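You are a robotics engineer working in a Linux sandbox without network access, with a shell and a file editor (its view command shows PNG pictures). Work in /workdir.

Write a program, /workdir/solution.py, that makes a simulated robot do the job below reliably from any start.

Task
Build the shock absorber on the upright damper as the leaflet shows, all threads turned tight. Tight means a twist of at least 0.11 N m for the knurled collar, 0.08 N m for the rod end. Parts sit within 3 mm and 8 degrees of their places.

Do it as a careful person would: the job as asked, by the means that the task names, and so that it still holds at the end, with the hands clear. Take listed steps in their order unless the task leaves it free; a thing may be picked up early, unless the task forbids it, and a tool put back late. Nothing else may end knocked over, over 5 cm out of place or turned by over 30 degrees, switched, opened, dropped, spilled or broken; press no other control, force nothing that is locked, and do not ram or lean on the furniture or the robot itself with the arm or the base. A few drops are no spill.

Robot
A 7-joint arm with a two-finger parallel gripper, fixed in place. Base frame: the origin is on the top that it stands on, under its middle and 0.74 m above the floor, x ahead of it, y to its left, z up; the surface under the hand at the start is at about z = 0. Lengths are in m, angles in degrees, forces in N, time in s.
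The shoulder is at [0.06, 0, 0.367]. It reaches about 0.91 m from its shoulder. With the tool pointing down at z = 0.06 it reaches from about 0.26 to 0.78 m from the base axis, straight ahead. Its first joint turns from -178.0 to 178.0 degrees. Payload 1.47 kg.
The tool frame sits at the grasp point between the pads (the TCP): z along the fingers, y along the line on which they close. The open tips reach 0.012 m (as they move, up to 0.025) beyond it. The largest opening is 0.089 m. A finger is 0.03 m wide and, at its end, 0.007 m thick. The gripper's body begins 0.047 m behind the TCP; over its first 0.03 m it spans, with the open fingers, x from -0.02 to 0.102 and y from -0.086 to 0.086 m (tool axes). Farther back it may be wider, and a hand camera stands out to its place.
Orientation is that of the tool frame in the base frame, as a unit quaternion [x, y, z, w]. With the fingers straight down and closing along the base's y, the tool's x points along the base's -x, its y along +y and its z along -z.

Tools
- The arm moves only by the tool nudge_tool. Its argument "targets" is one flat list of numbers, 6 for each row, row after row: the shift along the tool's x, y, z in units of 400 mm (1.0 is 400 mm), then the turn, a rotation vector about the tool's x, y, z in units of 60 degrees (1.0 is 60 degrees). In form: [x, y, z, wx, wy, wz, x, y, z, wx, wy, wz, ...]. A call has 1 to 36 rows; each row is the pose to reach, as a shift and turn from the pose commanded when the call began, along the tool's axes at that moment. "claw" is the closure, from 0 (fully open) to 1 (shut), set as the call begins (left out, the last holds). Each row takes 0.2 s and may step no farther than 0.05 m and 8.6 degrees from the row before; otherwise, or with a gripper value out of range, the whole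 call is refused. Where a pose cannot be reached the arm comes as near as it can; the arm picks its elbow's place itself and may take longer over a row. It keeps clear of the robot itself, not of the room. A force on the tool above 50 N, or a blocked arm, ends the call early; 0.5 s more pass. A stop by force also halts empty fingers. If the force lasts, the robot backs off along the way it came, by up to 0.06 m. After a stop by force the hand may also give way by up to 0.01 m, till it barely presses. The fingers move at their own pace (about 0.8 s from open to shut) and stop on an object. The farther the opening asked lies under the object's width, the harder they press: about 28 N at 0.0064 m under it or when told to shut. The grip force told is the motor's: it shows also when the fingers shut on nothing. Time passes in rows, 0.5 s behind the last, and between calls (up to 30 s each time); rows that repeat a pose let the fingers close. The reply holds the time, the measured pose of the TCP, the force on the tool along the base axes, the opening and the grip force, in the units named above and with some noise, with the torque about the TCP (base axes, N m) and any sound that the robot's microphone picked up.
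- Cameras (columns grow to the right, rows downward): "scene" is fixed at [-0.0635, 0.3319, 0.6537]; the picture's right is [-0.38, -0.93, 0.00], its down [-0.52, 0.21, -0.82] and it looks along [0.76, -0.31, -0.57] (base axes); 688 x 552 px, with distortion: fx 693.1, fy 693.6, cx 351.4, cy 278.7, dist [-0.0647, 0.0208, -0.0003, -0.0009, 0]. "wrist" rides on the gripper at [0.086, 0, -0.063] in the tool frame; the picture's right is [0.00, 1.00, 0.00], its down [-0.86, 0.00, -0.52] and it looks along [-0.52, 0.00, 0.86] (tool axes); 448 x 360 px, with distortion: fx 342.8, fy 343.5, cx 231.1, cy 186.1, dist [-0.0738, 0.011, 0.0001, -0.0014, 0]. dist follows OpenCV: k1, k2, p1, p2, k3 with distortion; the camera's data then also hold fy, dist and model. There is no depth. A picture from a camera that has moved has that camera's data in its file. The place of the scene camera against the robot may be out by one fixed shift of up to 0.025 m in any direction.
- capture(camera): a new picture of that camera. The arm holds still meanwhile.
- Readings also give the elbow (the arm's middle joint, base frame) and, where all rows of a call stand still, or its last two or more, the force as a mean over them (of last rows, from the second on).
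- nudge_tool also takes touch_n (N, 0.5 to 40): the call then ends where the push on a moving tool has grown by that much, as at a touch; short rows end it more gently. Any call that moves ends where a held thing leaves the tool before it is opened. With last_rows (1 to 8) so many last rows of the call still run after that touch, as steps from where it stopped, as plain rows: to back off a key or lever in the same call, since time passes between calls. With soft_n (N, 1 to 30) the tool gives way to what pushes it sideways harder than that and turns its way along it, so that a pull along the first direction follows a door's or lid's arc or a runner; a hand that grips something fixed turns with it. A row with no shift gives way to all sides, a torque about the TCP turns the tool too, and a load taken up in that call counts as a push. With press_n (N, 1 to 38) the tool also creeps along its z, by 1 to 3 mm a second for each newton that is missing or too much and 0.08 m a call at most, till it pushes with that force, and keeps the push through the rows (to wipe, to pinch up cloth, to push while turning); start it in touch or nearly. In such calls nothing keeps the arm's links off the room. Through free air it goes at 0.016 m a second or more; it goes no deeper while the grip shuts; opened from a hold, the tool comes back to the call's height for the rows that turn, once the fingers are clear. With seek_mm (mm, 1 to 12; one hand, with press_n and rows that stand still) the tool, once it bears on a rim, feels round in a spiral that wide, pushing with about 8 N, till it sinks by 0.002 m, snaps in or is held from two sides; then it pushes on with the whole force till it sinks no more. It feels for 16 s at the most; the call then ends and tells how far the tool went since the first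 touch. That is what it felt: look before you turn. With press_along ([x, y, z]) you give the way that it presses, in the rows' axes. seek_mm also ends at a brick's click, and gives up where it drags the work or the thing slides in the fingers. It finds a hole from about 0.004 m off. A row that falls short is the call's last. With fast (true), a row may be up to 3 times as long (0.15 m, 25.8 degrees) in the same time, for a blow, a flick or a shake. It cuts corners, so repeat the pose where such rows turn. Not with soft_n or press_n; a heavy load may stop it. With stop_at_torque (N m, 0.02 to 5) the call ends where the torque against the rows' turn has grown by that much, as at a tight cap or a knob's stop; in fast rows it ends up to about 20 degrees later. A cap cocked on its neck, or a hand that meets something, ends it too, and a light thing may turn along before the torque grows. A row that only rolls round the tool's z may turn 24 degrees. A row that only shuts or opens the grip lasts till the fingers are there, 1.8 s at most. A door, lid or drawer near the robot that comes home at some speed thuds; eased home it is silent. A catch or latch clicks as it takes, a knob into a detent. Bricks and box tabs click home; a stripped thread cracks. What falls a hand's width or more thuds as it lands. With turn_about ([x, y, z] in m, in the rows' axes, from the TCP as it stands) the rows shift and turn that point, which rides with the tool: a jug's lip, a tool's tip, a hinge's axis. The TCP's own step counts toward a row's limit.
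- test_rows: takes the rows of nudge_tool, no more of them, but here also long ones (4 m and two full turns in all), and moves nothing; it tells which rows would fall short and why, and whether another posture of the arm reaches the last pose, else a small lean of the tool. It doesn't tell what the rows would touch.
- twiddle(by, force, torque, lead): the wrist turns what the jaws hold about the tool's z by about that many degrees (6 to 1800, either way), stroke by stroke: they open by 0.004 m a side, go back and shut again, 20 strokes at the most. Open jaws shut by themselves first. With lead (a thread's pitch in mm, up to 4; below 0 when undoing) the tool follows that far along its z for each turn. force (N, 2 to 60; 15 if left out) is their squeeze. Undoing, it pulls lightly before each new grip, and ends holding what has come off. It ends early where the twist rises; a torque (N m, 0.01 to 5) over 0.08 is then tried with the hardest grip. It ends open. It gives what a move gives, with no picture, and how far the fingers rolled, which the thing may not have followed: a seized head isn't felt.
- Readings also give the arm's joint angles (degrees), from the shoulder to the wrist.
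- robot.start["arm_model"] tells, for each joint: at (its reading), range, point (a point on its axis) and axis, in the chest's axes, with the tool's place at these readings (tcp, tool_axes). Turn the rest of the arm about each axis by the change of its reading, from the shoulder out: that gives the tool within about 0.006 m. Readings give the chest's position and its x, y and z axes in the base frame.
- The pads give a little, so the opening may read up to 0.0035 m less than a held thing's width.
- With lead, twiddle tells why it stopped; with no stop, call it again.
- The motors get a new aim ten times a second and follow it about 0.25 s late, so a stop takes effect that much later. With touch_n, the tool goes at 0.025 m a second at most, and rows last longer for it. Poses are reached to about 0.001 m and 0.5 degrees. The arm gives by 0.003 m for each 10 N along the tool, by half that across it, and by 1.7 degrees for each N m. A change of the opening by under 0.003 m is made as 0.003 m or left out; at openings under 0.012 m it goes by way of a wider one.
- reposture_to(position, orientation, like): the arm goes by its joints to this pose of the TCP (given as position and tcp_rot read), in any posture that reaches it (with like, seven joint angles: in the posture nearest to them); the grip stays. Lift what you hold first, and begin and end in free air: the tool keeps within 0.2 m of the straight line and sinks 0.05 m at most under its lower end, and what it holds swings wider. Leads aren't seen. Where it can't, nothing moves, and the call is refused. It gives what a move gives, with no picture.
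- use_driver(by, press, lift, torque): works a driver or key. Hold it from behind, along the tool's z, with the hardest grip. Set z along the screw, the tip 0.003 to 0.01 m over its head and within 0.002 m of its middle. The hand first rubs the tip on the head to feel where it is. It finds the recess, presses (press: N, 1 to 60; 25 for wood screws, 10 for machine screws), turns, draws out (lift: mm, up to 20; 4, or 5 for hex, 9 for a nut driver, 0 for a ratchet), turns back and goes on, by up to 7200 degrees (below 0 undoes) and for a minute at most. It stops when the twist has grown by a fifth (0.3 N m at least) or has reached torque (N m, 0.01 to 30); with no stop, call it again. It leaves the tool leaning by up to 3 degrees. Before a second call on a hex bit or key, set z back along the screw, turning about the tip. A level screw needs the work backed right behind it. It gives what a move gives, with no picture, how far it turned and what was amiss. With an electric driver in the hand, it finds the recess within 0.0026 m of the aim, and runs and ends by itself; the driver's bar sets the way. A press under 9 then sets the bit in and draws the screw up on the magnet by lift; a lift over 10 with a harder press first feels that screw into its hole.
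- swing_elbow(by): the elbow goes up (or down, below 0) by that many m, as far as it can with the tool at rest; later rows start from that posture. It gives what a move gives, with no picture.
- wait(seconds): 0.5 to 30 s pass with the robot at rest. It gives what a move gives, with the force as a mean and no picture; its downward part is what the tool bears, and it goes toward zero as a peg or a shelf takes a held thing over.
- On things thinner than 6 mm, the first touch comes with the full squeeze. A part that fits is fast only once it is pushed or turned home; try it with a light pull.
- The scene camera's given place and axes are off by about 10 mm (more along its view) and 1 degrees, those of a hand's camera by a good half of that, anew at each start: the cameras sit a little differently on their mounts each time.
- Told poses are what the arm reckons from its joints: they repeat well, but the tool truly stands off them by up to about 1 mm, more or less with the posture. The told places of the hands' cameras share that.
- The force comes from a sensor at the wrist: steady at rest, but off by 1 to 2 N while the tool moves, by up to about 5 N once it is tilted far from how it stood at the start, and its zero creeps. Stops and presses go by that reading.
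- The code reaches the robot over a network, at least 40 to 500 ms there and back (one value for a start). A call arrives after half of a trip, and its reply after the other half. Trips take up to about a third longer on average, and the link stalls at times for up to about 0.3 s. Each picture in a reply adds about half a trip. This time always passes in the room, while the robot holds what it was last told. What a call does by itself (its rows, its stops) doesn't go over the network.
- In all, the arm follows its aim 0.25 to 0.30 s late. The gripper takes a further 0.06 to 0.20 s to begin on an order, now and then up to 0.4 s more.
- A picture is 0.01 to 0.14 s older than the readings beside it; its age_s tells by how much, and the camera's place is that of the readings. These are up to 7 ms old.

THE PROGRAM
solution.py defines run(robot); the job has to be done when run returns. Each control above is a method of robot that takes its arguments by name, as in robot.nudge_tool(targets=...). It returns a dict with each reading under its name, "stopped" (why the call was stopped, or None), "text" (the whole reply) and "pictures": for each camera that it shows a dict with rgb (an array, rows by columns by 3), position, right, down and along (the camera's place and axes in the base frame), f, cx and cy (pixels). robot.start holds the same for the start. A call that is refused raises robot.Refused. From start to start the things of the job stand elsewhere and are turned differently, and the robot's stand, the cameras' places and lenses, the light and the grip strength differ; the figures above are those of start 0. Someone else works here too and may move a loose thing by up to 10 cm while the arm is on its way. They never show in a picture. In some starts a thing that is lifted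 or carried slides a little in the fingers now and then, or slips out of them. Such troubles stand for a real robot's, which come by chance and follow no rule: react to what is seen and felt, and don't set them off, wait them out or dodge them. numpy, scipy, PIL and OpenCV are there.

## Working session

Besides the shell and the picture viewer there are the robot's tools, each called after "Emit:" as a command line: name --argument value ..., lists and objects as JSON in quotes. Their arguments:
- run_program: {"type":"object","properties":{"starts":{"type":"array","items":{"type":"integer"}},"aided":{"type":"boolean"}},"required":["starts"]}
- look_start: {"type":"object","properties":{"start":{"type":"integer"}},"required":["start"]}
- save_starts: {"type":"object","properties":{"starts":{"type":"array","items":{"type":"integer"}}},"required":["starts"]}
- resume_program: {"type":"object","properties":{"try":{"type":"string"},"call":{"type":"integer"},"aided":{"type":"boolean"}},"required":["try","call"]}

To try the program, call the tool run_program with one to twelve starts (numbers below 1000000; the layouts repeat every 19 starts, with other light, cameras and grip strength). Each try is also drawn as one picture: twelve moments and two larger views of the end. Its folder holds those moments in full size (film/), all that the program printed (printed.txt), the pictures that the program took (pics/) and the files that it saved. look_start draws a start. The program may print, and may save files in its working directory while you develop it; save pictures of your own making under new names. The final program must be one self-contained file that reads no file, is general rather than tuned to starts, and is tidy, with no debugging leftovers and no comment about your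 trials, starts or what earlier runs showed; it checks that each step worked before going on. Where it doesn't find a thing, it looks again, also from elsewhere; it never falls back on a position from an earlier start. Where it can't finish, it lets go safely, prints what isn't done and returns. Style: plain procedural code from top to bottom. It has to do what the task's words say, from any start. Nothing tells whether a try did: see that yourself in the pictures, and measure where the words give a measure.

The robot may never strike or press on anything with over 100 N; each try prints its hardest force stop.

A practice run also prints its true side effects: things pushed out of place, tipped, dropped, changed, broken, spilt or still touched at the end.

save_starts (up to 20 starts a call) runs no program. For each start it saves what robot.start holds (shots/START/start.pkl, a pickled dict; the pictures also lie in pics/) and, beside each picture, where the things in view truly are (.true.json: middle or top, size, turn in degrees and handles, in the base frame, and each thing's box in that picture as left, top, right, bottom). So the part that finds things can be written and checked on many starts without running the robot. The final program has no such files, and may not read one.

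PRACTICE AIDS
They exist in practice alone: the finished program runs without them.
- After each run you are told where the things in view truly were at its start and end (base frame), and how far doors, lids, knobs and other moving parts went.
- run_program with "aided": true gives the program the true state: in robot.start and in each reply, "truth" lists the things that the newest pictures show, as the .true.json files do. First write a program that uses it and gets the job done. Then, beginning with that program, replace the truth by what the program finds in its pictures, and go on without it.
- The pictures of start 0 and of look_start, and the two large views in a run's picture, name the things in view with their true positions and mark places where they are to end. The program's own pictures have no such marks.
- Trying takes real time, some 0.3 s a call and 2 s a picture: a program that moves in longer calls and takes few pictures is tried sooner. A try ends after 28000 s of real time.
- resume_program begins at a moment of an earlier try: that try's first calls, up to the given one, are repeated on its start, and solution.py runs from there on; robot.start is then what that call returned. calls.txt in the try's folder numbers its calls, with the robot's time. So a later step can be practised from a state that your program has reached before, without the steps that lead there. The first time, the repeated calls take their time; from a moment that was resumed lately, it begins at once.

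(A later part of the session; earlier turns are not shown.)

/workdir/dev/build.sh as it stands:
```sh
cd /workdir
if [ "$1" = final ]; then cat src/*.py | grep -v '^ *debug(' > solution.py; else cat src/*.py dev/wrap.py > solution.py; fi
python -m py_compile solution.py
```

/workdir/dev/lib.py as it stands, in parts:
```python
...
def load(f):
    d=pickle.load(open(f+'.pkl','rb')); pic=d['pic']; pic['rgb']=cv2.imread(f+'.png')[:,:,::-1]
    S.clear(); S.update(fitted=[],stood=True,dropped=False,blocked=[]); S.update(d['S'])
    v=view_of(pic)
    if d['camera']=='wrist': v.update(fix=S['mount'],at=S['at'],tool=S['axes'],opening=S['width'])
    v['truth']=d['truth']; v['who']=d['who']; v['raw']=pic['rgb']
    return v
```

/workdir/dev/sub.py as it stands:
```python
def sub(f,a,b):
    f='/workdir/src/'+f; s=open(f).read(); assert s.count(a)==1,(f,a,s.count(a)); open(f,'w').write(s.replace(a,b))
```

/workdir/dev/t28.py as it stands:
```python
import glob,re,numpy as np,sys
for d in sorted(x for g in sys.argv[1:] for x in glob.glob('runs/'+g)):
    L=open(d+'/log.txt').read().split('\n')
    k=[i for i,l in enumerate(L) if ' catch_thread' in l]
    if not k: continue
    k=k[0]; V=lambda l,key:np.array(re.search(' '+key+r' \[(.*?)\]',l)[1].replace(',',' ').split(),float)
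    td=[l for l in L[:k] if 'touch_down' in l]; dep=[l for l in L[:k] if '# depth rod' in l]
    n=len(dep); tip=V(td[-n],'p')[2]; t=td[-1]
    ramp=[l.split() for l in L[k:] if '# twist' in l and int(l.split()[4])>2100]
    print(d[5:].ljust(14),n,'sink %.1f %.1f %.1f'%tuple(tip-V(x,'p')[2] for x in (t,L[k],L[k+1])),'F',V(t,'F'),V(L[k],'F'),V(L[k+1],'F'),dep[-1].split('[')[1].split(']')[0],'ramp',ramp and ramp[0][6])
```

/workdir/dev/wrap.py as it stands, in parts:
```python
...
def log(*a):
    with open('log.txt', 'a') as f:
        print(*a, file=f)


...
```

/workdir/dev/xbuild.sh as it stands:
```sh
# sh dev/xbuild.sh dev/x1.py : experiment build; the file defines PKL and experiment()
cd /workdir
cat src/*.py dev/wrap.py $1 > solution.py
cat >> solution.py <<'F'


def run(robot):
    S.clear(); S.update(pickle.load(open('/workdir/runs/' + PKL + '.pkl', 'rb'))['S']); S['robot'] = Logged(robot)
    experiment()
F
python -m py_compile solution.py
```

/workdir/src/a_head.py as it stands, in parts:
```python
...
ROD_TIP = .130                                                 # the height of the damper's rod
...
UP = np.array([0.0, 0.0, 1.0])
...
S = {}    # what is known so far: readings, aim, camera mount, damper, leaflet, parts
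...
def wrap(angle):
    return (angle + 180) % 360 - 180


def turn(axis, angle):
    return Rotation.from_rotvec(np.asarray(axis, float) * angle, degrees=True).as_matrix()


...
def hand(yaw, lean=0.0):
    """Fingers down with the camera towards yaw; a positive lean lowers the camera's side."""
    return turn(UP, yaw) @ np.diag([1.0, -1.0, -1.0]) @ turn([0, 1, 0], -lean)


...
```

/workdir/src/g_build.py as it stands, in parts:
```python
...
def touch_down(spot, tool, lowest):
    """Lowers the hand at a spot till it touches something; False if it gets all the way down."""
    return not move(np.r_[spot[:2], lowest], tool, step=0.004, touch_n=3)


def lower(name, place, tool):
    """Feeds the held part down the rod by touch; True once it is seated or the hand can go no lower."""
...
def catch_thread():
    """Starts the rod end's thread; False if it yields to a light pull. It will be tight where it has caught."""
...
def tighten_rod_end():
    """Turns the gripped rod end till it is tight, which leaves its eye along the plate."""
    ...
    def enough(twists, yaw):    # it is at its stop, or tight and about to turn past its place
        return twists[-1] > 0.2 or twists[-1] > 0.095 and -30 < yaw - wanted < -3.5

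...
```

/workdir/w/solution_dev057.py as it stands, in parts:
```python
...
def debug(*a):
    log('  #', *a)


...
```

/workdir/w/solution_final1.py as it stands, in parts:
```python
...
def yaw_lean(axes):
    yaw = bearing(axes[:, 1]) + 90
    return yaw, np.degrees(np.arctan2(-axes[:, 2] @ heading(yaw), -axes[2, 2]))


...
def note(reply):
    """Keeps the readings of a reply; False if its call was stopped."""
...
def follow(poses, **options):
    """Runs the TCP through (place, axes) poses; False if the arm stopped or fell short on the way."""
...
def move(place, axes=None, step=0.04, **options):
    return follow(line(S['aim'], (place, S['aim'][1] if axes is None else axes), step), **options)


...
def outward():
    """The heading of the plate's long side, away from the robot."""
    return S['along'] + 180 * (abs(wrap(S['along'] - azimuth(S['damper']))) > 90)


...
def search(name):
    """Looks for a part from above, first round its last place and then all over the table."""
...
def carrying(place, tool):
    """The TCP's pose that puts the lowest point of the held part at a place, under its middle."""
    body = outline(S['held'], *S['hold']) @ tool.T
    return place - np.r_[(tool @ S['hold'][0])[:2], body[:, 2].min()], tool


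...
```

```bash
cd /workdir; python dev/t28.py '049_*' '05[5789]_*' '060_*' > /tmp/t.txt; python - <<'E'
import re,numpy as np
L=open('/tmp/t.txt').read().splitlines()
late=[l for l in L if re.search(r'start(34|1064) ',l) or l.startswith('049_start1011')]
print('\n'.join(l[:170] for l in late))
A=np.array([[float(x) for x in re.search(r'sink (\S+) (\S+) (\S+)',l).groups()] for l in L if l not in late]); print(len(A)); print(np.percentile(A,[0,5,25,50,75,100],axis=0).round(1))
print('\n'.join(l[:170] for l in L if l not in late and float(re.search(r'sink (\S+) (\S+)',l)[2])<2.0))
E
grep -n "catch_thread" runs/060_start1064/log.txt | sed -E 's/ j \[[^]]*\]//; s/<put_on<fit//' | cut -c1-170; grep -n "capture" runs/061_start2003/calls.txt | tail -1;  grep -n "capture" runs/061_start2004/calls.txt | tail -1
```

```text
049_start1011  2 sink 2.1 2.0 2.3 F [ 1.2 -1.6 -3.9] [-0.1 -1.9 -0.3] [ 0.4 -3.1  1.5]  0.7 -0.2 ramp 1
049_start34    2 sink 1.8 1.5 1.6 F [ 1.9 -2.5 -4.7] [ 2.6 -1.2 -0.3] [ 3.6 -1.3 -1.5] 0.6 0.1 ramp 3
055_start34    2 sink 2.0 2.0 2.0 F [-0.6  0.4  0.9] [-1.3  1.6  3.4] [-0.9  1.4  3.7] -0.3  0.1 ramp 15
060_start1064  16 sink 1.5 1.5 1.5 F [-0.1  1.   0.6] [1.1 2.3 2.1] [1.2 3.2 2.2] -0.7  0.3 ramp 7
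65
[[1.8 1.8 1.8]
 [1.8 1.8 1.8]
 [2.  1.9 2. ]
 [2.1 2.1 2.1]
 [2.2 2.2 2.2]
 [2.5 2.5 2.5]]
049_start1009  2 sink 1.9 1.9 2.0 F [1.  0.1 0.1] [-0.3  0.   2.7] [-0.3 -0.3  2.7]  0.2 -0.2 ramp 17
049_start1010  2 sink 1.8 1.8 2.1 F [ 0.3 -0.2  0.1] [-1.7 -2.8  3.6] [-1.8 -3.   3.6] -1.   0.2 ramp 16
049_start1012  2 sink 1.9 1.9 1.9 F [ 0.1 -0.4  0.7] [-0.7  0.7  3.2] [-1.2  0.8  3.6]  0. -0. ramp 16
049_start1022  2 sink 1.9 1.9 1.9 F [ 0.9  0.2 -0.6] [-0.3  1.7  2.8] [-0.1  1.5  2.4] -0.2 -0.  ramp 16
055_start1018  2 sink 1.8 1.8 1.8 F [ 0.8 -0.6  0. ] [2.9 1.  1.4] [3.4 1.5 1.1] 0.5 0.1 ramp 17
057_start1029  2 sink 1.9 1.9 2.0 F [ 0.6 -0.5  0.6] [2.1 0.6 1.1] [ 1.8 -1.2  2. ] 0.8 0.3 ramp 17
057_start1034  2 sink 1.8 1.8 1.9 F [0.4 0.1 0.1] [-2.3  3.2  3.9] [-0.3  3.4  3.2] -0.8  0.1 ramp 14
057_start1036  2 sink 1.9 1.9 1.9 F [ 0.5 -0.1 -0.2] [-0.1  0.1  2.3] [0.2 0.3 2.1] 0.2 0.3 ramp 20
058_start1038  2 sink 1.8 1.8 1.8 F [0.  0.6 1.1] [0.1 1.8 3.3] [1.2 1.9 3.5] -0.5 -0.1 ramp 17
058_start1040  2 sink 1.8 1.8 1.8 F [-0.5  0.6  0.4] [-1.1  1.2  2.6] [-1.4  1.1  3.4] -0.2  0.4 ramp 18
059_start1051  2 sink 2.0 1.9 2.0 F [-0.9 -0.3  0.8] [-1.4 -1.   3.4] [-1.1 -0.9  3.4] -0.5  0.1 ramp 17
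059_start1054  2 sink 1.8 1.9 1.9 F [ 0.6  0.5 -2. ] [-0.1 -0.5  0. ] [ 0.  -0.2 -0.1]  0.4 -0.  ramp 18
060_start1062  2 sink 1.9 1.9 1.9 F [ 0.6 -0.4  0. ] [ 0.  -0.9  2.6] [ 0.5 -2.7  3.2] -0.2  0.  ramp 17
060_start1067  2 sink 1.8 1.8 1.9 F [0.2 0.3 0.3] [-0.2  2.4  2.2] [-1.   2.9  2.3] 0.1 0.  ramp 16
060_start1068  2 sink 1.8 1.8 1.8 F [ 3.2 -3.  -0.6] [ 2.1 -1.8  2.6] [ 2.  -2.4  2.3] 0.5 0.  ramp 18
060_start1069  2 sink 1.8 1.8 1.8 F [-0.1  0.1  1.1] [-0.9  0.7  3.4] [-0.6  0.7  3.7] -0.3  0.  ramp 18
060_start1070  2 sink 1.8 1.8 1.9 F [0.7 0.4 1.2] [-0.3 -0.9  3.6] [ 0.1 -1.1  3.6] -0.4  0.1 ramp 14
460:c349 t683 nud 3 catch_thread  p [564.3 -19.8 166.7] yl -0.1 0.1 e [-0.1 -0.1  1.5] F [1.1, 2.3, 2.1] T [-0.09, -0.23, 0.02] w 0.0099  
461:c350 t684 nud 3 move<catch_thread  p [564.7 -19.6 166.7] yl -16.7 0.1 e [0.3 0.1 1.5] F [1.2, 3.2, 2.2] T [-0.12, -0.2, 0.04] w 0.0099  
462:c351 t685 nud 1 move<catch_thread  p [564.7 -19.6 166.7] yl -17.0 0.0 e [0.3 0.1 0. ] F [2.7, 3.2, 0.0] T [-0.11, -0.2, 0.03] w 0.0099  
463:c352 t687 nud 9 move<catch_thread {'touch_n': 5} p [564.7 -19.6 166.7] yl -17.0 0.1 e [ 0.3  0.1 -7. ] F [0.7, 2.4, 0.4] T [-0.17, -0.18, 0.03] w 0.0099 STOP stopped 
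464:c353 t688 nud 1 move<catch_thread  p [564.7 -19.6 166.7] yl -17.0 0.0 e [0.3 0.1 0. ] F [2.0, 2.7, -0.6] T [-0.14, -0.2, 0.02] w 0.0099  
302:302 552.0 s capture
297:297 655.6 s capture
```

```bash
cd /workdir; awk '$1>=302 && $1<=325{printf "%s:%s ",$1,$2}' runs/061_start2003/calls.txt; echo; awk '$1>=297 && $1<=320{printf "%s:%s ",$1,$2}' runs/061_start2004/calls.txt; echo; grep -A16 "slide rod end" runs/062_start2004/log.txt | grep "^c" | cut -c1-60 | tr '\n' ';'; ls runs/062_start2003/*.pkl runs/062_start2004/*.pkl runs/060_start1064/*.pkl | awk -F/ '{a[$2]=$3} END{for(k in a) print k,a[k]}'
```

```text
302:552.0 303:552.9 304:553.7 305:554.5 306:555.3 307:557.0 308:557.8 309:558.6 310:559.9 311:561.3 312:562.3 313:563.5 314:564.7 315:565.5 316:567.0 317:567.9 318:569.0 319:574.8 320:576.5 321:579.2 322:581.0 323:588.8 324:590.4 325:591.9 
297:655.6 298:657.0 299:658.0 300:659.2 301:660.2 302:662.3 303:663.4 304:664.5 305:666.0 306:667.7 307:669.3 308:670.8 309:672.3 310:673.4 311:675.2 312:676.3 313:677.8 314:682.1 315:684.0 316:686.8 317:688.8 318:700.1 319:702.0 320:704.3 
c293 t644 nud 1 move<settle<put_on<fit  p [413.2 386.1 182.1;c294 t645 nud 1 move<settle<put_on<fit  p [413.1 385.1 182. ;c295 t646 nud 1 move<lower<put_on<fit  p [417.5 382.  182. ];c296 t648 nud 6 move<touch_down<lower<put_on {'touch_n': 3} ;c297 t650 nud 1 move<rise<lower<put_on  p [416.9 382.2 173.3;c298 t651 nud 1 move<lower<put_on<fit  p [413.8 385.4 173.2];c299 t652 nud 3 move<touch_down<lower<put_on {'touch_n': 3} ;c300 t654 nud 3 catch_thread<put_on<fit  p [413.6 385.7 166.;c301 t655 nud 3 move<catch_thread<put_on<fit  p [413.8 385.6;c302 t657 nud 1 move<catch_thread<put_on<fit  p [413.8 385.6;c303 t658 nud 9 move<catch_thread<put_on<fit {'touch_n': 5} ;c304 t659 nud 1 move<catch_thread<put_on<fit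  p [413.8 385.6;c305 t661 nud 3 jaws<screw<tighten_rod_end<fit {'claw': 0.98;c306 t665 nud 17 sweep<screw<tighten_rod_end<fit {'stop_at_t;062_start2003 042.pkl
062_start2004 043.pkl
060_start1064 040.pkl
```

```bash
cd /workdir; cat > dev/x1.py <<'E'

MODE = 'A'
PKL = '062_start2003/042'


def show(tag):
    print(tag, np.round(S['at'] * 1000, 1), S['force'], S['torque'], round(yaw_lean(S['axes'])[0], 1))


def experiment():
    r = S['robot']; note(r.start)
    pk = {0.35: '062_start2003/042', 0.41: '062_start2004/043', 0.56: '060_start1064/040'}
    key = min(pk, key=lambda k: abs(k - S['at'][0]))
    S.update(pickle.load(open('/workdir/runs/' + pk[key] + '.pkl', 'rb'))['S']); note(r.start)
    tool = hand(outward()); S['aim'] = S['at'], S['axes']; touch = S['at']
    show('first')
    if MODE == 'A':
        follow([(touch + 0.002 * UP, tool)] * 4); show('lift'); S['aim'] = S['at'], tool
        touch_down(touch, tool, touch[2] - 0.005); show('touch')
    if MODE == 'B':
        follow([(touch + 0.002 * UP, tool)] * 4); show('lift'); follow([(touch + 0.005 * UP, tool)] * 3); show('lift')
        touch_down(touch, tool, touch[2] - 0.005); show('touch')
    if MODE == 'C':
        follow([(touch + 0.002 * UP, tool)] * 4); show('lift'); S['aim'] = S['at'], tool
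        touch_down(touch, tool, touch[2] - 0.005); show('touch')
        low = S['at'] - 0.0015 * UP
        follow([(low, turn(UP, a) @ tool) for a in (0, 0, 4, 4, -4, -4, 4, 4, -4, -4, 4, 4, 0, 0)]); show('wiggle')
        move(low + 0.0015 * UP)
    print(catch_thread()); show('caught')
    S['held'] = None
    tighten_rod_end(); print('end yaw', round(wrap(yaw_lean(S['axes'])[0] - outward()), 1))
E
sh dev/xbuild.sh dev/x1.py
```

```text
(no output)
```

Emit:
resume_program --try "runs/061_start2003" --call 310

```text
start 2003: the program ran to its end; ended at 769 s after 75 calls; force stops 0; side effects: none; picture: runs/063_start2003/film.png
truly, at the start (base frame, m): short spring middle [0.285, -0.197, 0.011], turned -156.0 degrees; spring divider middle [0.321, -0.112, 0.005], turned 16.0 degrees; bump stop middle [0.557, -0.506, 0.007], turned 86.0 degrees; long spring middle [0.483, -0.398, 0.024], turned 119.0 degrees; spring cup middle [0.447, -0.325, 0.006], turned -12.0 degrees; knurled collar middle [0.533, -0.294, 0.005], turned -53.0 degrees; rod end middle [0.401, -0.164, 0.006], turned 22.0 degrees; leaflet middle [0.172, -0.368, 0.133], turned 137.0 degrees
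truly, at the end (base frame, m): short spring middle [0.351, -0.307, 0.052], turned -160.0 degrees; spring divider middle [0.35, -0.307, 0.065], turned -1.0 degrees; bump stop middle [0.35, -0.308, 0.088], turned 63.0 degrees; long spring middle [0.35, -0.307, 0.09], turned 119.0 degrees; spring cup middle [0.35, -0.307, 0.116], turned -27.0 degrees; knurled collar middle [0.35, -0.308, 0.037], turned -60.0 degrees; rod end middle [0.35, -0.308, 0.138], turned -48.0 degrees; leaflet middle [0.172, -0.368, 0.133], turned 137.0 degrees
first [ 349.8 -307.3  165.6] [ 1.3 -0.9 -2.1] [-0.04  0.01 -0.01] -43.9
lift [ 350.  -307.3  168.3] [ 0.4 -0.4 -0.1] [ 0.03  0.07 -0.02] -43.5
touch [ 349.7 -307.4  165.6] [ 0.6 -0.4  0.5] [ 0.04  0.08 -0.02] -43.5
True
caught [ 349.9 -307.5  165.6] [ 3.4 -0.9  0.1] [-0.06  0.01 -0.03] -60.7
The rod end is tight at 0.12 N m.
end yaw -4.8
```

Emit:
resume_program --try "runs/061_start2004" --call 305

```text
start 2004: the program ran to its end; ended at 895 s after 74 calls; force stops 0; side effects: none; picture: runs/064_start2004/film.png
truly, at the start (base frame, m): short spring middle [0.537, 0.54, 0.011], turned 61.0 degrees; spring divider middle [0.286, 0.506, 0.005], turned -109.0 degrees; bump stop middle [0.355, 0.556, 0.007], turned 131.0 degrees; long spring middle [0.328, 0.292, 0.024], turned -68.0 degrees; spring cup middle [0.25, 0.345, 0.006], turned -74.0 degrees; knurled collar middle [0.513, 0.447, 0.005], turned 156.0 degrees; rod end middle [0.443, 0.502, 0.006], turned 120.0 degrees; leaflet middle [0.544, 0.227, 0.133], turned -135.0 degrees
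truly, at the end (base frame, m): short spring middle [0.413, 0.386, 0.052], turned 64.0 degrees; spring divider middle [0.413, 0.385, 0.065], turned -128.0 degrees; bump stop middle [0.414, 0.386, 0.088], turned 114.0 degrees; long spring middle [0.413, 0.385, 0.09], turned -63.0 degrees; spring cup middle [0.414, 0.385, 0.116], turned -91.0 degrees; knurled collar middle [0.414, 0.385, 0.037], turned 150.0 degrees; rod end middle [0.414, 0.385, 0.138], turned 42.0 degrees; leaflet middle [0.544, 0.227, 0.133], turned -135.0 degrees
first [413.1 385.1 166.3] [ 1.7  1.5 -4.4] [ 0.13 -0.21  0.02] 45.5
lift [412.5 384.9 169.3] [-0.6 -0.5 -0.6] [ 0.06 -0.09  0.02] 46.1
touch [413.3 385.2 166.4] [-0.7 -0.5 -0.1] [ 0.04 -0.1   0.02] 46.1
True
caught [413.4 385.2 166.4] [ 1.9  0.4 -1.1] [ 0.09 -0.13  0.03] 29.0
The rod end is tight at 0.12 N m.
end yaw -4.5
```

```bash
cd /workdir; sed -i "s/^MODE = 'A'/MODE = 'B'/" dev/x1.py; sh dev/xbuild.sh dev/x1.py
```

```text
(no output)
```

Emit:
resume_program --try "runs/061_start2003" --call 310

```text
start 2003: the program ran to its end; ended at 763 s after 80 calls; force stops 0; side effects: none; picture: runs/065_start2003/film.png
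truly, at the start (base frame, m): short spring middle [0.285, -0.197, 0.011], turned -156.0 degrees; spring divider middle [0.321, -0.112, 0.005], turned 16.0 degrees; bump stop middle [0.557, -0.506, 0.007], turned 86.0 degrees; long spring middle [0.483, -0.398, 0.024], turned 119.0 degrees; spring cup middle [0.447, -0.325, 0.006], turned -12.0 degrees; knurled collar middle [0.533, -0.294, 0.005], turned -53.0 degrees; rod end middle [0.401, -0.164, 0.006], turned 22.0 degrees; leaflet middle [0.172, -0.368, 0.133], turned 137.0 degrees
truly, at the end (base frame, m): short spring middle [0.351, -0.307, 0.052], turned -160.0 degrees; spring divider middle [0.35, -0.307, 0.065], turned -1.0 degrees; bump stop middle [0.35, -0.308, 0.088], turned 63.0 degrees; long spring middle [0.35, -0.307, 0.09], turned 119.0 degrees; spring cup middle [0.35, -0.307, 0.116], turned -27.0 degrees; knurled collar middle [0.35, -0.308, 0.037], turned -60.0 degrees; rod end middle [0.35, -0.308, 0.138], turned -44.0 degrees; leaflet middle [0.172, -0.368, 0.133], turned 137.0 degrees
first [ 349.8 -307.3  165.6] [ 1.3 -0.9 -2.1] [-0.04  0.01 -0.01] -43.9
lift [ 350.  -307.3  168.3] [ 0.6 -0.1 -0.3] [-0.02  0.09 -0.02] -43.5
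lift [ 349.6 -307.1  171.1] [ 0.9 -0.1  0.1] [-0.01  0.13 -0.02] -43.5
touch [ 349.9 -307.5  165.4] [ 0.7 -0.1  0.9] [-0.08  0.05 -0.02] -43.5
True
caught [ 349.9 -307.5  165.4] [0.9 0.  0.7] [-0.06  0.06 -0.01] -60.4
The rod end is tight at 0.39 N m.
end yaw -2.8
```

Emit:
resume_program --try "runs/061_start2004" --call 305

```text
start 2004: the program ran to its end; ended at 901 s after 81 calls; force stops 0; side effects: none; picture: runs/066_start2004/film.png
truly, at the start (base frame, m): short spring middle [0.537, 0.54, 0.011], turned 61.0 degrees; spring divider middle [0.286, 0.506, 0.005], turned -109.0 degrees; bump stop middle [0.355, 0.556, 0.007], turned 131.0 degrees; long spring middle [0.328, 0.292, 0.024], turned -68.0 degrees; spring cup middle [0.25, 0.345, 0.006], turned -74.0 degrees; knurled collar middle [0.513, 0.447, 0.005], turned 156.0 degrees; rod end middle [0.443, 0.502, 0.006], turned 120.0 degrees; leaflet middle [0.544, 0.227, 0.133], turned -135.0 degrees
truly, at the end (base frame, m): short spring middle [0.413, 0.386, 0.052], turned 64.0 degrees; spring divider middle [0.413, 0.385, 0.065], turned -128.0 degrees; bump stop middle [0.414, 0.386, 0.088], turned 114.0 degrees; long spring middle [0.413, 0.385, 0.09], turned -63.0 degrees; spring cup middle [0.414, 0.385, 0.116], turned -91.0 degrees; knurled collar middle [0.414, 0.385, 0.037], turned 150.0 degrees; rod end middle [0.414, 0.385, 0.138], turned 46.0 degrees; leaflet middle [0.544, 0.227, 0.133], turned -135.0 degrees
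first [413.1 385.1 166.3] [ 1.7  1.5 -4.4] [ 0.13 -0.21  0.02] 45.5
lift [412.5 384.9 169.3] [-0.6 -0.5 -0.6] [ 0.06 -0.09  0.02] 46.1
lift [412.8 384.7 172.6] [-0.7 -0.4 -0.6] [ 0.04 -0.1   0.02] 46.1
touch [413.3 385.1 166.5] [-0.2 -0.4 -0.2] [ 0.13 -0.1   0.03] 46.1
True
caught [413.  385.3 166.5] [ 2.6  1.9 -1.8] [ 0.17 -0.14  0.  ] 29.0
The rod end is tight at 0.49 N m.
end yaw -3.4
```

```bash
cd /workdir; python - <<'E'
import glob,re,numpy as np
V=lambda l,key:np.array(re.search(' '+key+r' \[(.*?)\]',l)[1].replace(',',' ').split(),float)
R=[]
for d in sorted(sum((glob.glob('runs/'+g) for g in ['04[679]_*','05[5789]_*','060_*','062_*']),[])):
    L=open(d+'/log.txt').read().split('\n')
    k=[i for i,l in enumerate(L) if ' catch_thread' in l]
    if not k: continue
    k=k[0]; dep=[i for i in range(k) if '# depth rod' in L[i]]
    j=max(i for i in dep if '[' not in L[i]); calls=[l for l in L[:j] if l.startswith('c') and 'PIC' not in l]
    idle=V(calls[-3],'F')[2]; t=L[[i for i in dep if i>j][0]-1]
    R.append((round(V(t,'F')[2]-idle,1),d[5:]))
R.sort(); print(len(R),[(float(a),b) for a,b in R[:12]], np.percentile([r[0] for r in R],[25,50,75,100]))
E
grep -n -B2 -A6 "it binds" src/g_build.py
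```

```text
94 [(-4.8, '049_start34'), (-3.3, '049_start1011'), (-2.1, '060_start1064'), (-1.9, '059_start1054'), (-1.0, '060_start1068'), (-0.6, '046_start40'), (-0.1, '060_start1066'), (0.0, '055_start1023'), (0.1, '046_start41'), (0.1, '049_start1010'), (0.1, '049_start1012'), (0.1, '049_start1022')] [0.3 0.5 0.7 1.1]
31-        if name == 'rod end':
32-            tip = max(tip, touch[2])
33:            if S['force'][2] < idle[2] - 2 and attempt < 3:    # it binds and would catch late, so it is seated anew
34-                debug('! binds')
35-                follow([(touch + 0.002 * UP, tool)] * 4)
36-                spot, S['aim'] = touch, (S['at'], tool)
37-                continue
38-            if not touched or touch[2] < tip - 0.0014:
39-                return touched and touch[2] > tip - 0.0035
```

```bash
cd /workdir; cat > /tmp/e.py <<'E'
exec(open('dev/sub.py').read())
sub('g_build.py',"""            if S['force'][2] < idle[2] - 2 and attempt < 3:    # it binds and would catch late, so it is seated anew
                debug('! binds')
                follow([(touch + 0.002 * UP, tool)] * 4)
                spot, S['aim'] = touch, (S['at'], tool)
                continue
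""","""            if S['force'][2] < idle[2] - 0.8 and attempt < 5:    # it binds and would catch late, so it is lifted off
                debug('! binds')
                follow([(touch + 0.002 * UP, tool)] * 4)
                move(touch + 0.0055 * UP, tool, step=0.001, touch_n=6)
                spot = touch
                continue
""")
sub('g_build.py',"yaw - wanted < -3.5","yaw - wanted < -4.5")
E
python /tmp/e.py; cat > dev/x1.py <<'E'

PKL = '062_start2003/042'


def experiment():
    r = S['robot']; note(r.start)
    pk = {0.35: '062_start2003/042', 0.41: '062_start2004/043', 0.56: '060_start1064/040'}
    key = min(pk, key=lambda k: abs(k - S['at'][0]))
    S.update(pickle.load(open('/workdir/runs/' + pk[key] + '.pkl', 'rb'))['S']); note(r.start)
    tool = hand(outward()); S['aim'] = S['at'], tool; touch = S['at']
    follow([(touch + 0.002 * UP, tool)] * 4)
    print(move(touch + 0.0055 * UP, tool, step=0.001, touch_n=6), np.round((S['at'] - touch) * 1000, 1))
    real = touch_down
    first = []
    def tip_known(spot, tool, lowest):
        return real(spot, tool, lowest)
    top = carrying(S['damper'] + (ROD_TIP + 0.014) * UP, tool)
    touch_down(touch, tool, touch[2] - 0.005); print(np.round((S['at'] - touch) * 1000, 1), S['force'])
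    if S['at'][2] > touch[2] + 0.0005:
        move(np.r_[S['aim'][0][:2], top[0][2]]); move(*top); print(lower('rod end', *top))
    print(catch_thread())
    S['held'] = None
    tighten_rod_end(); print('end yaw', round(wrap(yaw_lean(S['axes'])[0] - outward()), 1))
E
sh dev/xbuild.sh dev/x1.py
```

```text
(no output)
```

Emit:
resume_program --try "runs/060_start1064" --call 307

```text
start 1064: the program ran to its end; ended at 862 s after 80 calls; force stops 0; side effects: none; picture: runs/067_start1064/film.png
truly, at the start (base frame, m): short spring middle [0.599, -0.086, 0.011], turned 87.0 degrees; spring divider middle [0.511, 0.08, 0.005], turned -142.0 degrees; bump stop middle [0.387, 0.057, 0.007], turned 68.0 degrees; long spring middle [0.672, 0.147, 0.024], turned 160.0 degrees; spring cup middle [0.676, 0.072, 0.006], turned 105.0 degrees; knurled collar middle [0.582, 0.12, 0.005], turned -11.0 degrees; rod end middle [0.456, 0.036, 0.006], turned -103.0 degrees
truly, at the end (base frame, m): short spring middle [0.565, -0.019, 0.052], turned 16.0 degrees; spring divider middle [0.565, -0.019, 0.065], turned -153.0 degrees; bump stop middle [0.565, -0.02, 0.088], turned 57.0 degrees; long spring middle [0.565, -0.019, 0.09], turned 138.0 degrees; spring cup middle [0.565, -0.02, 0.116], turned 99.0 degrees; knurled collar middle [0.565, -0.02, 0.037], turned -10.0 degrees; rod end middle [0.565, -0.02, 0.138], turned 0.0 degrees; leaflet middle [0.531, -0.219, 0.133], turned -180.0 degrees
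True [0.7 0.8 6.4]
[ 0.  -0.1  0.2] [-0.8  0.4  0.4]
True
The rod end is tight at 0.41 N m.
end yaw -3.5
```

Emit:
resume_program --try "runs/061_start2004" --call 305

```text
start 2004: the program ran to its end; ended at 906 s after 81 calls; force stops 0; side effects: none; picture: runs/068_start2004/film.png
truly, at the start (base frame, m): short spring middle [0.537, 0.54, 0.011], turned 61.0 degrees; spring divider middle [0.286, 0.506, 0.005], turned -109.0 degrees; bump stop middle [0.355, 0.556, 0.007], turned 131.0 degrees; long spring middle [0.328, 0.292, 0.024], turned -68.0 degrees; spring cup middle [0.25, 0.345, 0.006], turned -74.0 degrees; knurled collar middle [0.513, 0.447, 0.005], turned 156.0 degrees; rod end middle [0.443, 0.502, 0.006], turned 120.0 degrees; leaflet middle [0.544, 0.227, 0.133], turned -135.0 degrees
truly, at the end (base frame, m): short spring middle [0.413, 0.386, 0.052], turned 64.0 degrees; spring divider middle [0.413, 0.385, 0.065], turned -128.0 degrees; bump stop middle [0.414, 0.386, 0.088], turned 114.0 degrees; long spring middle [0.413, 0.385, 0.09], turned -63.0 degrees; spring cup middle [0.414, 0.385, 0.116], turned -91.0 degrees; knurled collar middle [0.414, 0.385, 0.037], turned 150.0 degrees; rod end middle [0.414, 0.385, 0.138], turned 46.0 degrees; leaflet middle [0.544, 0.227, 0.133], turned -135.0 degrees
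True [-0.3 -0.2  6.8]
[ 0.2 -0.2 -0.1] [-0.3 -0.5 -0.3]
True
The rod end is tight at 0.32 N m.
end yaw -2.7
```

```bash
cd /workdir; sh dev/build.sh final; cp solution.py w/solution_final2.py; diff w/solution_final1.py solution.py; grep -c "debug\|pickle\|truth\|PKL\|experiment" solution.py; awk 'length>120' solution.py; ls runs | tail -4
```

```text
1119c1119
<             if S['force'][2] < idle[2] - 2 and attempt < 3:    # it binds and would catch late, so it is seated anew
---
>             if S['force'][2] < idle[2] - 0.8 and attempt < 5:    # it binds and would catch late, so it is lifted off
1121c1121,1122
<                 spot, S['aim'] = touch, (S['at'], tool)
---
>                 move(touch + 0.0055 * UP, tool, step=0.001, touch_n=6)
>                 spot = touch
1293c1294
<         return twists[-1] > 0.2 or twists[-1] > 0.095 and -30 < yaw - wanted < -3.5
---
>         return twists[-1] > 0.2 or twists[-1] > 0.095 and -30 < yaw - wanted < -4.5
0
065_start2003
066_start2004
067_start1064
068_start2004
```

Emit:
run_program --starts '[2010,2011,2012,2013,2014,2015,2016,2017,2018,2019]'

```text
start 2010: the program ran to its end; ended at 854 s after 430 calls; force stops 0; side effects: none; picture: runs/069_start2010/film.png
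truly, at the start (base frame, m): short spring middle [0.611, -0.468, 0.011], turned 16.0 degrees; spring divider middle [0.356, -0.254, 0.005], turned 118.0 degrees; bump stop middle [0.391, -0.181, 0.007], turned -51.0 degrees; long spring middle [0.382, -0.445, 0.024], turned -30.0 degrees; spring cup middle [0.467, -0.256, 0.006], turned -143.0 degrees; knurled collar middle [0.239, -0.247, 0.005], turned 54.0 degrees; rod end middle [0.163, -0.196, 0.006], turned -58.0 degrees
truly, at the end (base frame, m): short spring middle [0.314, -0.343, 0.052], turned 16.0 degrees; spring divider middle [0.315, -0.343, 0.065], turned 123.0 degrees; bump stop middle [0.315, -0.343, 0.088], turned -66.0 degrees; long spring middle [0.315, -0.343, 0.09], turned -26.0 degrees; spring cup middle [0.315, -0.343, 0.116], turned -155.0 degrees; knurled collar middle [0.315, -0.343, 0.037], turned 91.0 degrees; rod end middle [0.315, -0.343, 0.138], turned -43.0 degrees; leaflet middle [0.156, -0.473, 0.133], turned 135.0 degrees
The knurled collar is tight at 0.48 N m.
The rod end is tight at 0.34 N m.
The shock absorber is built.

start 2011: the program ran to its end; ended at 839 s after 367 calls; force stops 0; side effects: none; picture: runs/069_start2011/film.png
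truly, at the start (base frame, m): short spring middle [0.549, 0.007, 0.011], turned 93.0 degrees; spring divider middle [0.44, 0.07, 0.005], turned 37.0 degrees; bump stop middle [0.608, 0.016, 0.007], turned 126.0 degrees; long spring middle [0.392, 0.016, 0.024], turned -169.0 degrees; spring cup middle [0.616, 0.067, 0.006], turned 57.0 degrees; knurled collar middle [0.31, 0.067, 0.005], turned 4.0 degrees; rod end middle [0.429, 0.161, 0.006], turned 176.0 degrees; leaflet middle [0.366, -0.179, 0.133], turned 180.0 degrees
truly, at the end (base frame, m): short spring middle [0.465, -0.02, 0.052], turned 93.0 degrees; spring divider middle [0.465, -0.02, 0.065], turned -15.0 degrees; bump stop middle [0.465, -0.02, 0.088], turned 74.0 degrees; long spring middle [0.464, -0.02, 0.09], turned 177.0 degrees; spring cup middle [0.465, -0.02, 0.116], turned 49.0 degrees; knurled collar middle [0.465, -0.02, 0.037], turned -27.0 degrees; rod end middle [0.465, -0.02, 0.138], turned 180.0 degrees; leaflet middle [0.366, -0.179, 0.133], turned 180.0 degrees
The knurled collar is tight at 0.44 N m.
The rod end is tight at 0.27 N m.
The shock absorber is built.

start 2012: the program ran to its end; ended at 857 s after 380 calls; force stops 0; side effects: none; picture: runs/069_start2012/film.png
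truly, at the start (base frame, m): short spring middle [0.431, 0.414, 0.011], turned 75.0 degrees; spring divider middle [0.356, 0.241, 0.005], turned -135.0 degrees; bump stop middle [0.599, 0.316, 0.007], turned -125.0 degrees; long spring middle [0.349, 0.415, 0.024], turned -153.0 degrees; spring cup middle [0.503, 0.487, 0.006], turned 42.0 degrees; knurled collar middle [0.272, 0.226, 0.005], turned -53.0 degrees; rod end middle [0.563, 0.423, 0.006], turned 130.0 degrees; leaflet middle [0.429, 0.107, 0.133], turned -130.0 degrees
truly, at the end (base frame, m): short spring middle [0.414, 0.315, 0.052], turned 70.0 degrees; spring divider middle [0.413, 0.315, 0.065], turned -98.0 degrees; bump stop middle [0.414, 0.314, 0.088], turned -152.0 degrees; long spring middle [0.413, 0.315, 0.09], turned -163.0 degrees; spring cup middle [0.414, 0.315, 0.116], turned 40.0 degrees; knurled collar middle [0.414, 0.315, 0.037], turned -59.0 degrees; rod end middle [0.414, 0.315, 0.138], turned -134.0 degrees; leaflet middle [0.429, 0.107, 0.133], turned -130.0 degrees
The knurled collar is tight at 0.45 N m.
The rod end is tight at 0.35 N m.
The shock absorber is built.

start 2013: the program ran to its end; ended at 780 s after 380 calls; force stops 0; side effects: none; picture: runs/069_start2013/film.png
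truly, at the start (base frame, m): short spring middle [0.189, -0.268, 0.011], turned -166.0 degrees; spring divider middle [0.245, -0.434, 0.005], turned 100.0 degrees; bump stop middle [0.422, -0.276, 0.007], turned -30.0 degrees; long spring middle [0.24, -0.234, 0.024], turned 94.0 degrees; spring cup middle [0.311, -0.25, 0.006], turned -28.0 degrees; knurled collar middle [0.33, -0.43, 0.005], turned -72.0 degrees; rod end middle [0.33, -0.195, 0.006], turned -50.0 degrees
truly, at the end (base frame, m): short spring middle [0.243, -0.343, 0.052], turned -107.0 degrees; spring divider middle [0.244, -0.343, 0.065], turned 145.0 degrees; bump stop middle [0.244, -0.343, 0.088], turned -36.0 degrees; long spring middle [0.243, -0.343, 0.09], turned 102.0 degrees; spring cup middle [0.244, -0.343, 0.116], turned -6.0 degrees; knurled collar middle [0.244, -0.343, 0.037], turned -60.0 degrees; rod end middle [0.244, -0.343, 0.138], turned 136.0 degrees; leaflet middle [0.086, -0.473, 0.133], turned 135.0 degrees
The knurled collar is tight at 0.44 N m.
The rod end is tight at 0.47 N m.
The shock absorber is built.

start 2014: the program ran to its end; ended at 809 s after 387 calls; force stops 0; side effects: none; picture: runs/069_start2014/film.png
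truly, at the start (base frame, m): short spring middle [0.599, -0.086, 0.011], turned 87.0 degrees; spring divider middle [0.511, 0.08, 0.005], turned -142.0 degrees; bump stop middle [0.387, 0.057, 0.007], turned 68.0 degrees; long spring middle [0.672, 0.147, 0.024], turned 160.0 degrees; spring cup middle [0.676, 0.072, 0.006], turned 105.0 degrees; knurled collar middle [0.582, 0.12, 0.005], turned -11.0 degrees; rod end middle [0.456, 0.036, 0.006], turned -103.0 degrees; leaflet middle [0.531, -0.219, 0.133], turned -180.0 degrees
truly, at the end (base frame, m): short spring middle [0.565, -0.019, 0.052], turned 12.0 degrees; spring divider middle [0.565, -0.02, 0.065], turned -153.0 degrees; bump stop middle [0.565, -0.02, 0.088], turned 68.0 degrees; long spring middle [0.565, -0.02, 0.09], turned 147.0 degrees; spring cup middle [0.565, -0.02, 0.116], turned 99.0 degrees; knurled collar middle [0.565, -0.02, 0.037], turned -18.0 degrees; rod end middle [0.565, -0.02, 0.138], turned 0.0 degrees; leaflet middle [0.531, -0.219, 0.133], turned -180.0 degrees
The knurled collar is tight at 0.28 N m.
The rod end is tight at 0.32 N m.
The shock absorber is built.

start 2015: the program ran to its end; ended at 961 s after 427 calls; force stops 0; side effects: none; picture: runs/069_start2015/film.png
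truly, at the start (base frame, m): short spring middle [0.351, 0.485, 0.011], turned 167.0 degrees; spring divider middle [0.335, 0.292, 0.005], turned -108.0 degrees; bump stop middle [0.418, 0.459, 0.007], turned -56.0 degrees; long spring middle [0.323, 0.416, 0.024], turned 158.0 degrees; spring cup middle [0.289, 0.508, 0.006], turned -48.0 degrees; knurled collar middle [0.528, 0.557, 0.005], turned -14.0 degrees; rod end middle [0.475, 0.483, 0.006], turned 24.0 degrees; leaflet middle [0.542, 0.232, 0.133], turned -135.0 degrees
truly, at the end (base frame, m): short spring middle [0.414, 0.385, 0.052], turned 148.0 degrees; spring divider middle [0.414, 0.386, 0.065], turned -81.0 degrees; bump stop middle [0.414, 0.386, 0.088], turned -112.0 degrees; long spring middle [0.414, 0.386, 0.09], turned 154.0 degrees; spring cup middle [0.414, 0.385, 0.116], turned -67.0 degrees; knurled collar middle [0.414, 0.385, 0.037], turned -21.0 degrees; rod end middle [0.414, 0.385, 0.138], turned 45.0 degrees; leaflet middle [0.542, 0.232, 0.133], turned -135.0 degrees
The knurled collar is tight at 0.29 N m.
The rod end is tight at 0.34 N m.
The shock absorber is built.

start 2016: the program ran to its end; ended at 829 s after 389 calls; force stops 0; side effects: none; picture: runs/069_start2016/film.png
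truly, at the start (base frame, m): short spring middle [0.571, 0.017, 0.011], turned 80.0 degrees; spring divider middle [0.493, 0.07, 0.005], turned 119.0 degrees; bump stop middle [0.232, 0.126, 0.007], turned -116.0 degrees; long spring middle [0.309, 0.094, 0.024], turned -126.0 degrees; spring cup middle [0.736, 0.02, 0.006], turned -125.0 degrees; knurled collar middle [0.297, -0.068, 0.005], turned 161.0 degrees; rod end middle [0.468, -0.083, 0.006], turned 129.0 degrees; leaflet middle [0.395, -0.224, 0.133], turned -180.0 degrees
truly, at the end (base frame, m): short spring middle [0.415, -0.02, 0.052], turned 74.0 degrees; spring divider middle [0.415, -0.02, 0.065], turned 109.0 degrees; bump stop middle [0.415, -0.02, 0.088], turned 10.0 degrees; long spring middle [0.415, -0.019, 0.09], turned -146.0 degrees; spring cup middle [0.415, -0.02, 0.116], turned -134.0 degrees; knurled collar middle [0.415, -0.02, 0.037], turned 176.0 degrees; rod end middle [0.415, -0.02, 0.138], turned 1.0 degrees; leaflet middle [0.395, -0.224, 0.133], turned -180.0 degrees
The knurled collar is tight at 0.44 N m.
The rod end is tight at 0.40 N m.
The shock absorber is built.

start 2017: the program ran to its end; ended at 770 s after 353 calls; force stops 0; side effects: none; picture: runs/069_start2017/film.png
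truly, at the start (base frame, m): short spring middle [0.413, 0.375, 0.011], turned 116.0 degrees; spring divider middle [0.302, 0.055, 0.005], turned -100.0 degrees; bump stop middle [0.571, 0.379, 0.007], turned -56.0 degrees; long spring middle [0.481, 0.306, 0.024], turned 85.0 degrees; spring cup middle [0.326, 0.265, 0.006], turned 80.0 degrees; knurled collar middle [0.384, 0.162, 0.005], turned -24.0 degrees; rod end middle [0.296, 0.196, 0.006], turned -121.0 degrees; leaflet middle [0.544, 0.086, 0.133], turned -135.0 degrees
truly, at the end (base frame, m): short spring middle [0.414, 0.244, 0.052], turned 121.0 degrees; spring divider middle [0.414, 0.244, 0.065], turned -66.0 degrees; bump stop middle [0.414, 0.244, 0.088], turned -48.0 degrees; long spring middle [0.413, 0.243, 0.09], turned 93.0 degrees; spring cup middle [0.414, 0.244, 0.116], turned 81.0 degrees; knurled collar middle [0.414, 0.244, 0.037], turned -15.0 degrees; rod end middle [0.414, 0.244, 0.138], turned -135.0 degrees; leaflet middle [0.544, 0.086, 0.133], turned -135.0 degrees
The knurled collar is tight at 0.30 N m.
The rod end is tight at 0.44 N m.
The shock absorber is built.

start 2018: the program ran to its end; ended at 826 s after 421 calls; force stops 0; side effects: none; picture: runs/069_start2018/film.png
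truly, at the start (base frame, m): short spring middle [0.293, -0.343, 0.011], turned -76.0 degrees; spring divider middle [0.137, -0.196, 0.005], turned 22.0 degrees; bump stop middle [0.3, -0.219, 0.007], turned 43.0 degrees; long spring middle [0.35, -0.197, 0.024], turned 136.0 degrees; spring cup middle [0.202, -0.159, 0.006], turned 147.0 degrees; knurled collar middle [0.227, -0.078, 0.005], turned 98.0 degrees; rod end middle [0.432, -0.199, 0.006], turned -32.0 degrees; leaflet middle [0.159, -0.445, 0.133], turned 138.0 degrees
truly, at the end (base frame, m): short spring middle [0.244, -0.273, 0.052], turned -60.0 degrees; spring divider middle [0.244, -0.272, 0.065], turned 45.0 degrees; bump stop middle [0.244, -0.272, 0.088], turned -9.0 degrees; long spring middle [0.245, -0.272, 0.09], turned 124.0 degrees; spring cup middle [0.244, -0.272, 0.116], turned 141.0 degrees; knurled collar middle [0.244, -0.272, 0.037], turned 86.0 degrees; rod end middle [0.244, -0.272, 0.138], turned -45.0 degrees; leaflet middle [0.159, -0.445, 0.133], turned 138.0 degrees
The knurled collar is tight at 0.37 N m.
The rod end is tight at 0.33 N m.
The shock absorber is built.

start 2019: the program ran to its end; ended at 865 s after 438 calls; force stops 0; side effects: none; picture: runs/069_start2019/film.png
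truly, at the start (base frame, m): short spring middle [0.514, -0.245, 0.011], turned 143.0 degrees; spring divider middle [0.279, -0.193, 0.005], turned -124.0 degrees; bump stop middle [0.458, -0.415, 0.007], turned -55.0 degrees; long spring middle [0.451, -0.347, 0.024], turned -39.0 degrees; spring cup middle [0.497, -0.522, 0.006], turned 110.0 degrees; knurled collar middle [0.589, -0.356, 0.005], turned -142.0 degrees; rod end middle [0.464, -0.09, 0.006], turned 122.0 degrees; leaflet middle [0.227, -0.402, 0.133], turned 135.0 degrees
truly, at the end (base frame, m): short spring middle [0.386, -0.272, 0.052], turned 120.0 degrees; spring divider middle [0.385, -0.272, 0.065], turned -108.0 degrees; bump stop middle [0.386, -0.272, 0.088], turned -55.0 degrees; long spring middle [0.385, -0.272, 0.09], turned -42.0 degrees; spring cup middle [0.385, -0.272, 0.116], turned 117.0 degrees; knurled collar middle [0.385, -0.272, 0.037], turned -146.0 degrees; rod end middle [0.385, -0.272, 0.138], turned -45.0 degrees; leaflet middle [0.227, -0.402, 0.133], turned 135.0 degrees
The knurled collar is tight at 0.34 N m.
The rod end is tight at 0.35 N m.
The shock absorber is built.
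```

```bash
cd /workdir && cmp solution.py w/solution_final2.py && echo same && wc -l solution.py && ls runs | tail -15 && ls runs/069_start2015
```

```text
same
1369 solution.py
064_start2004
065_start2003
066_start2004
067_start1064
068_start2004
069_start2010
069_start2011
069_start2012
069_start2013
069_start2014
069_start2015
069_start2016
069_start2017
069_start2018
069_start2019
calls.txt
film
film.png
pics
printed.txt
solution.py
```

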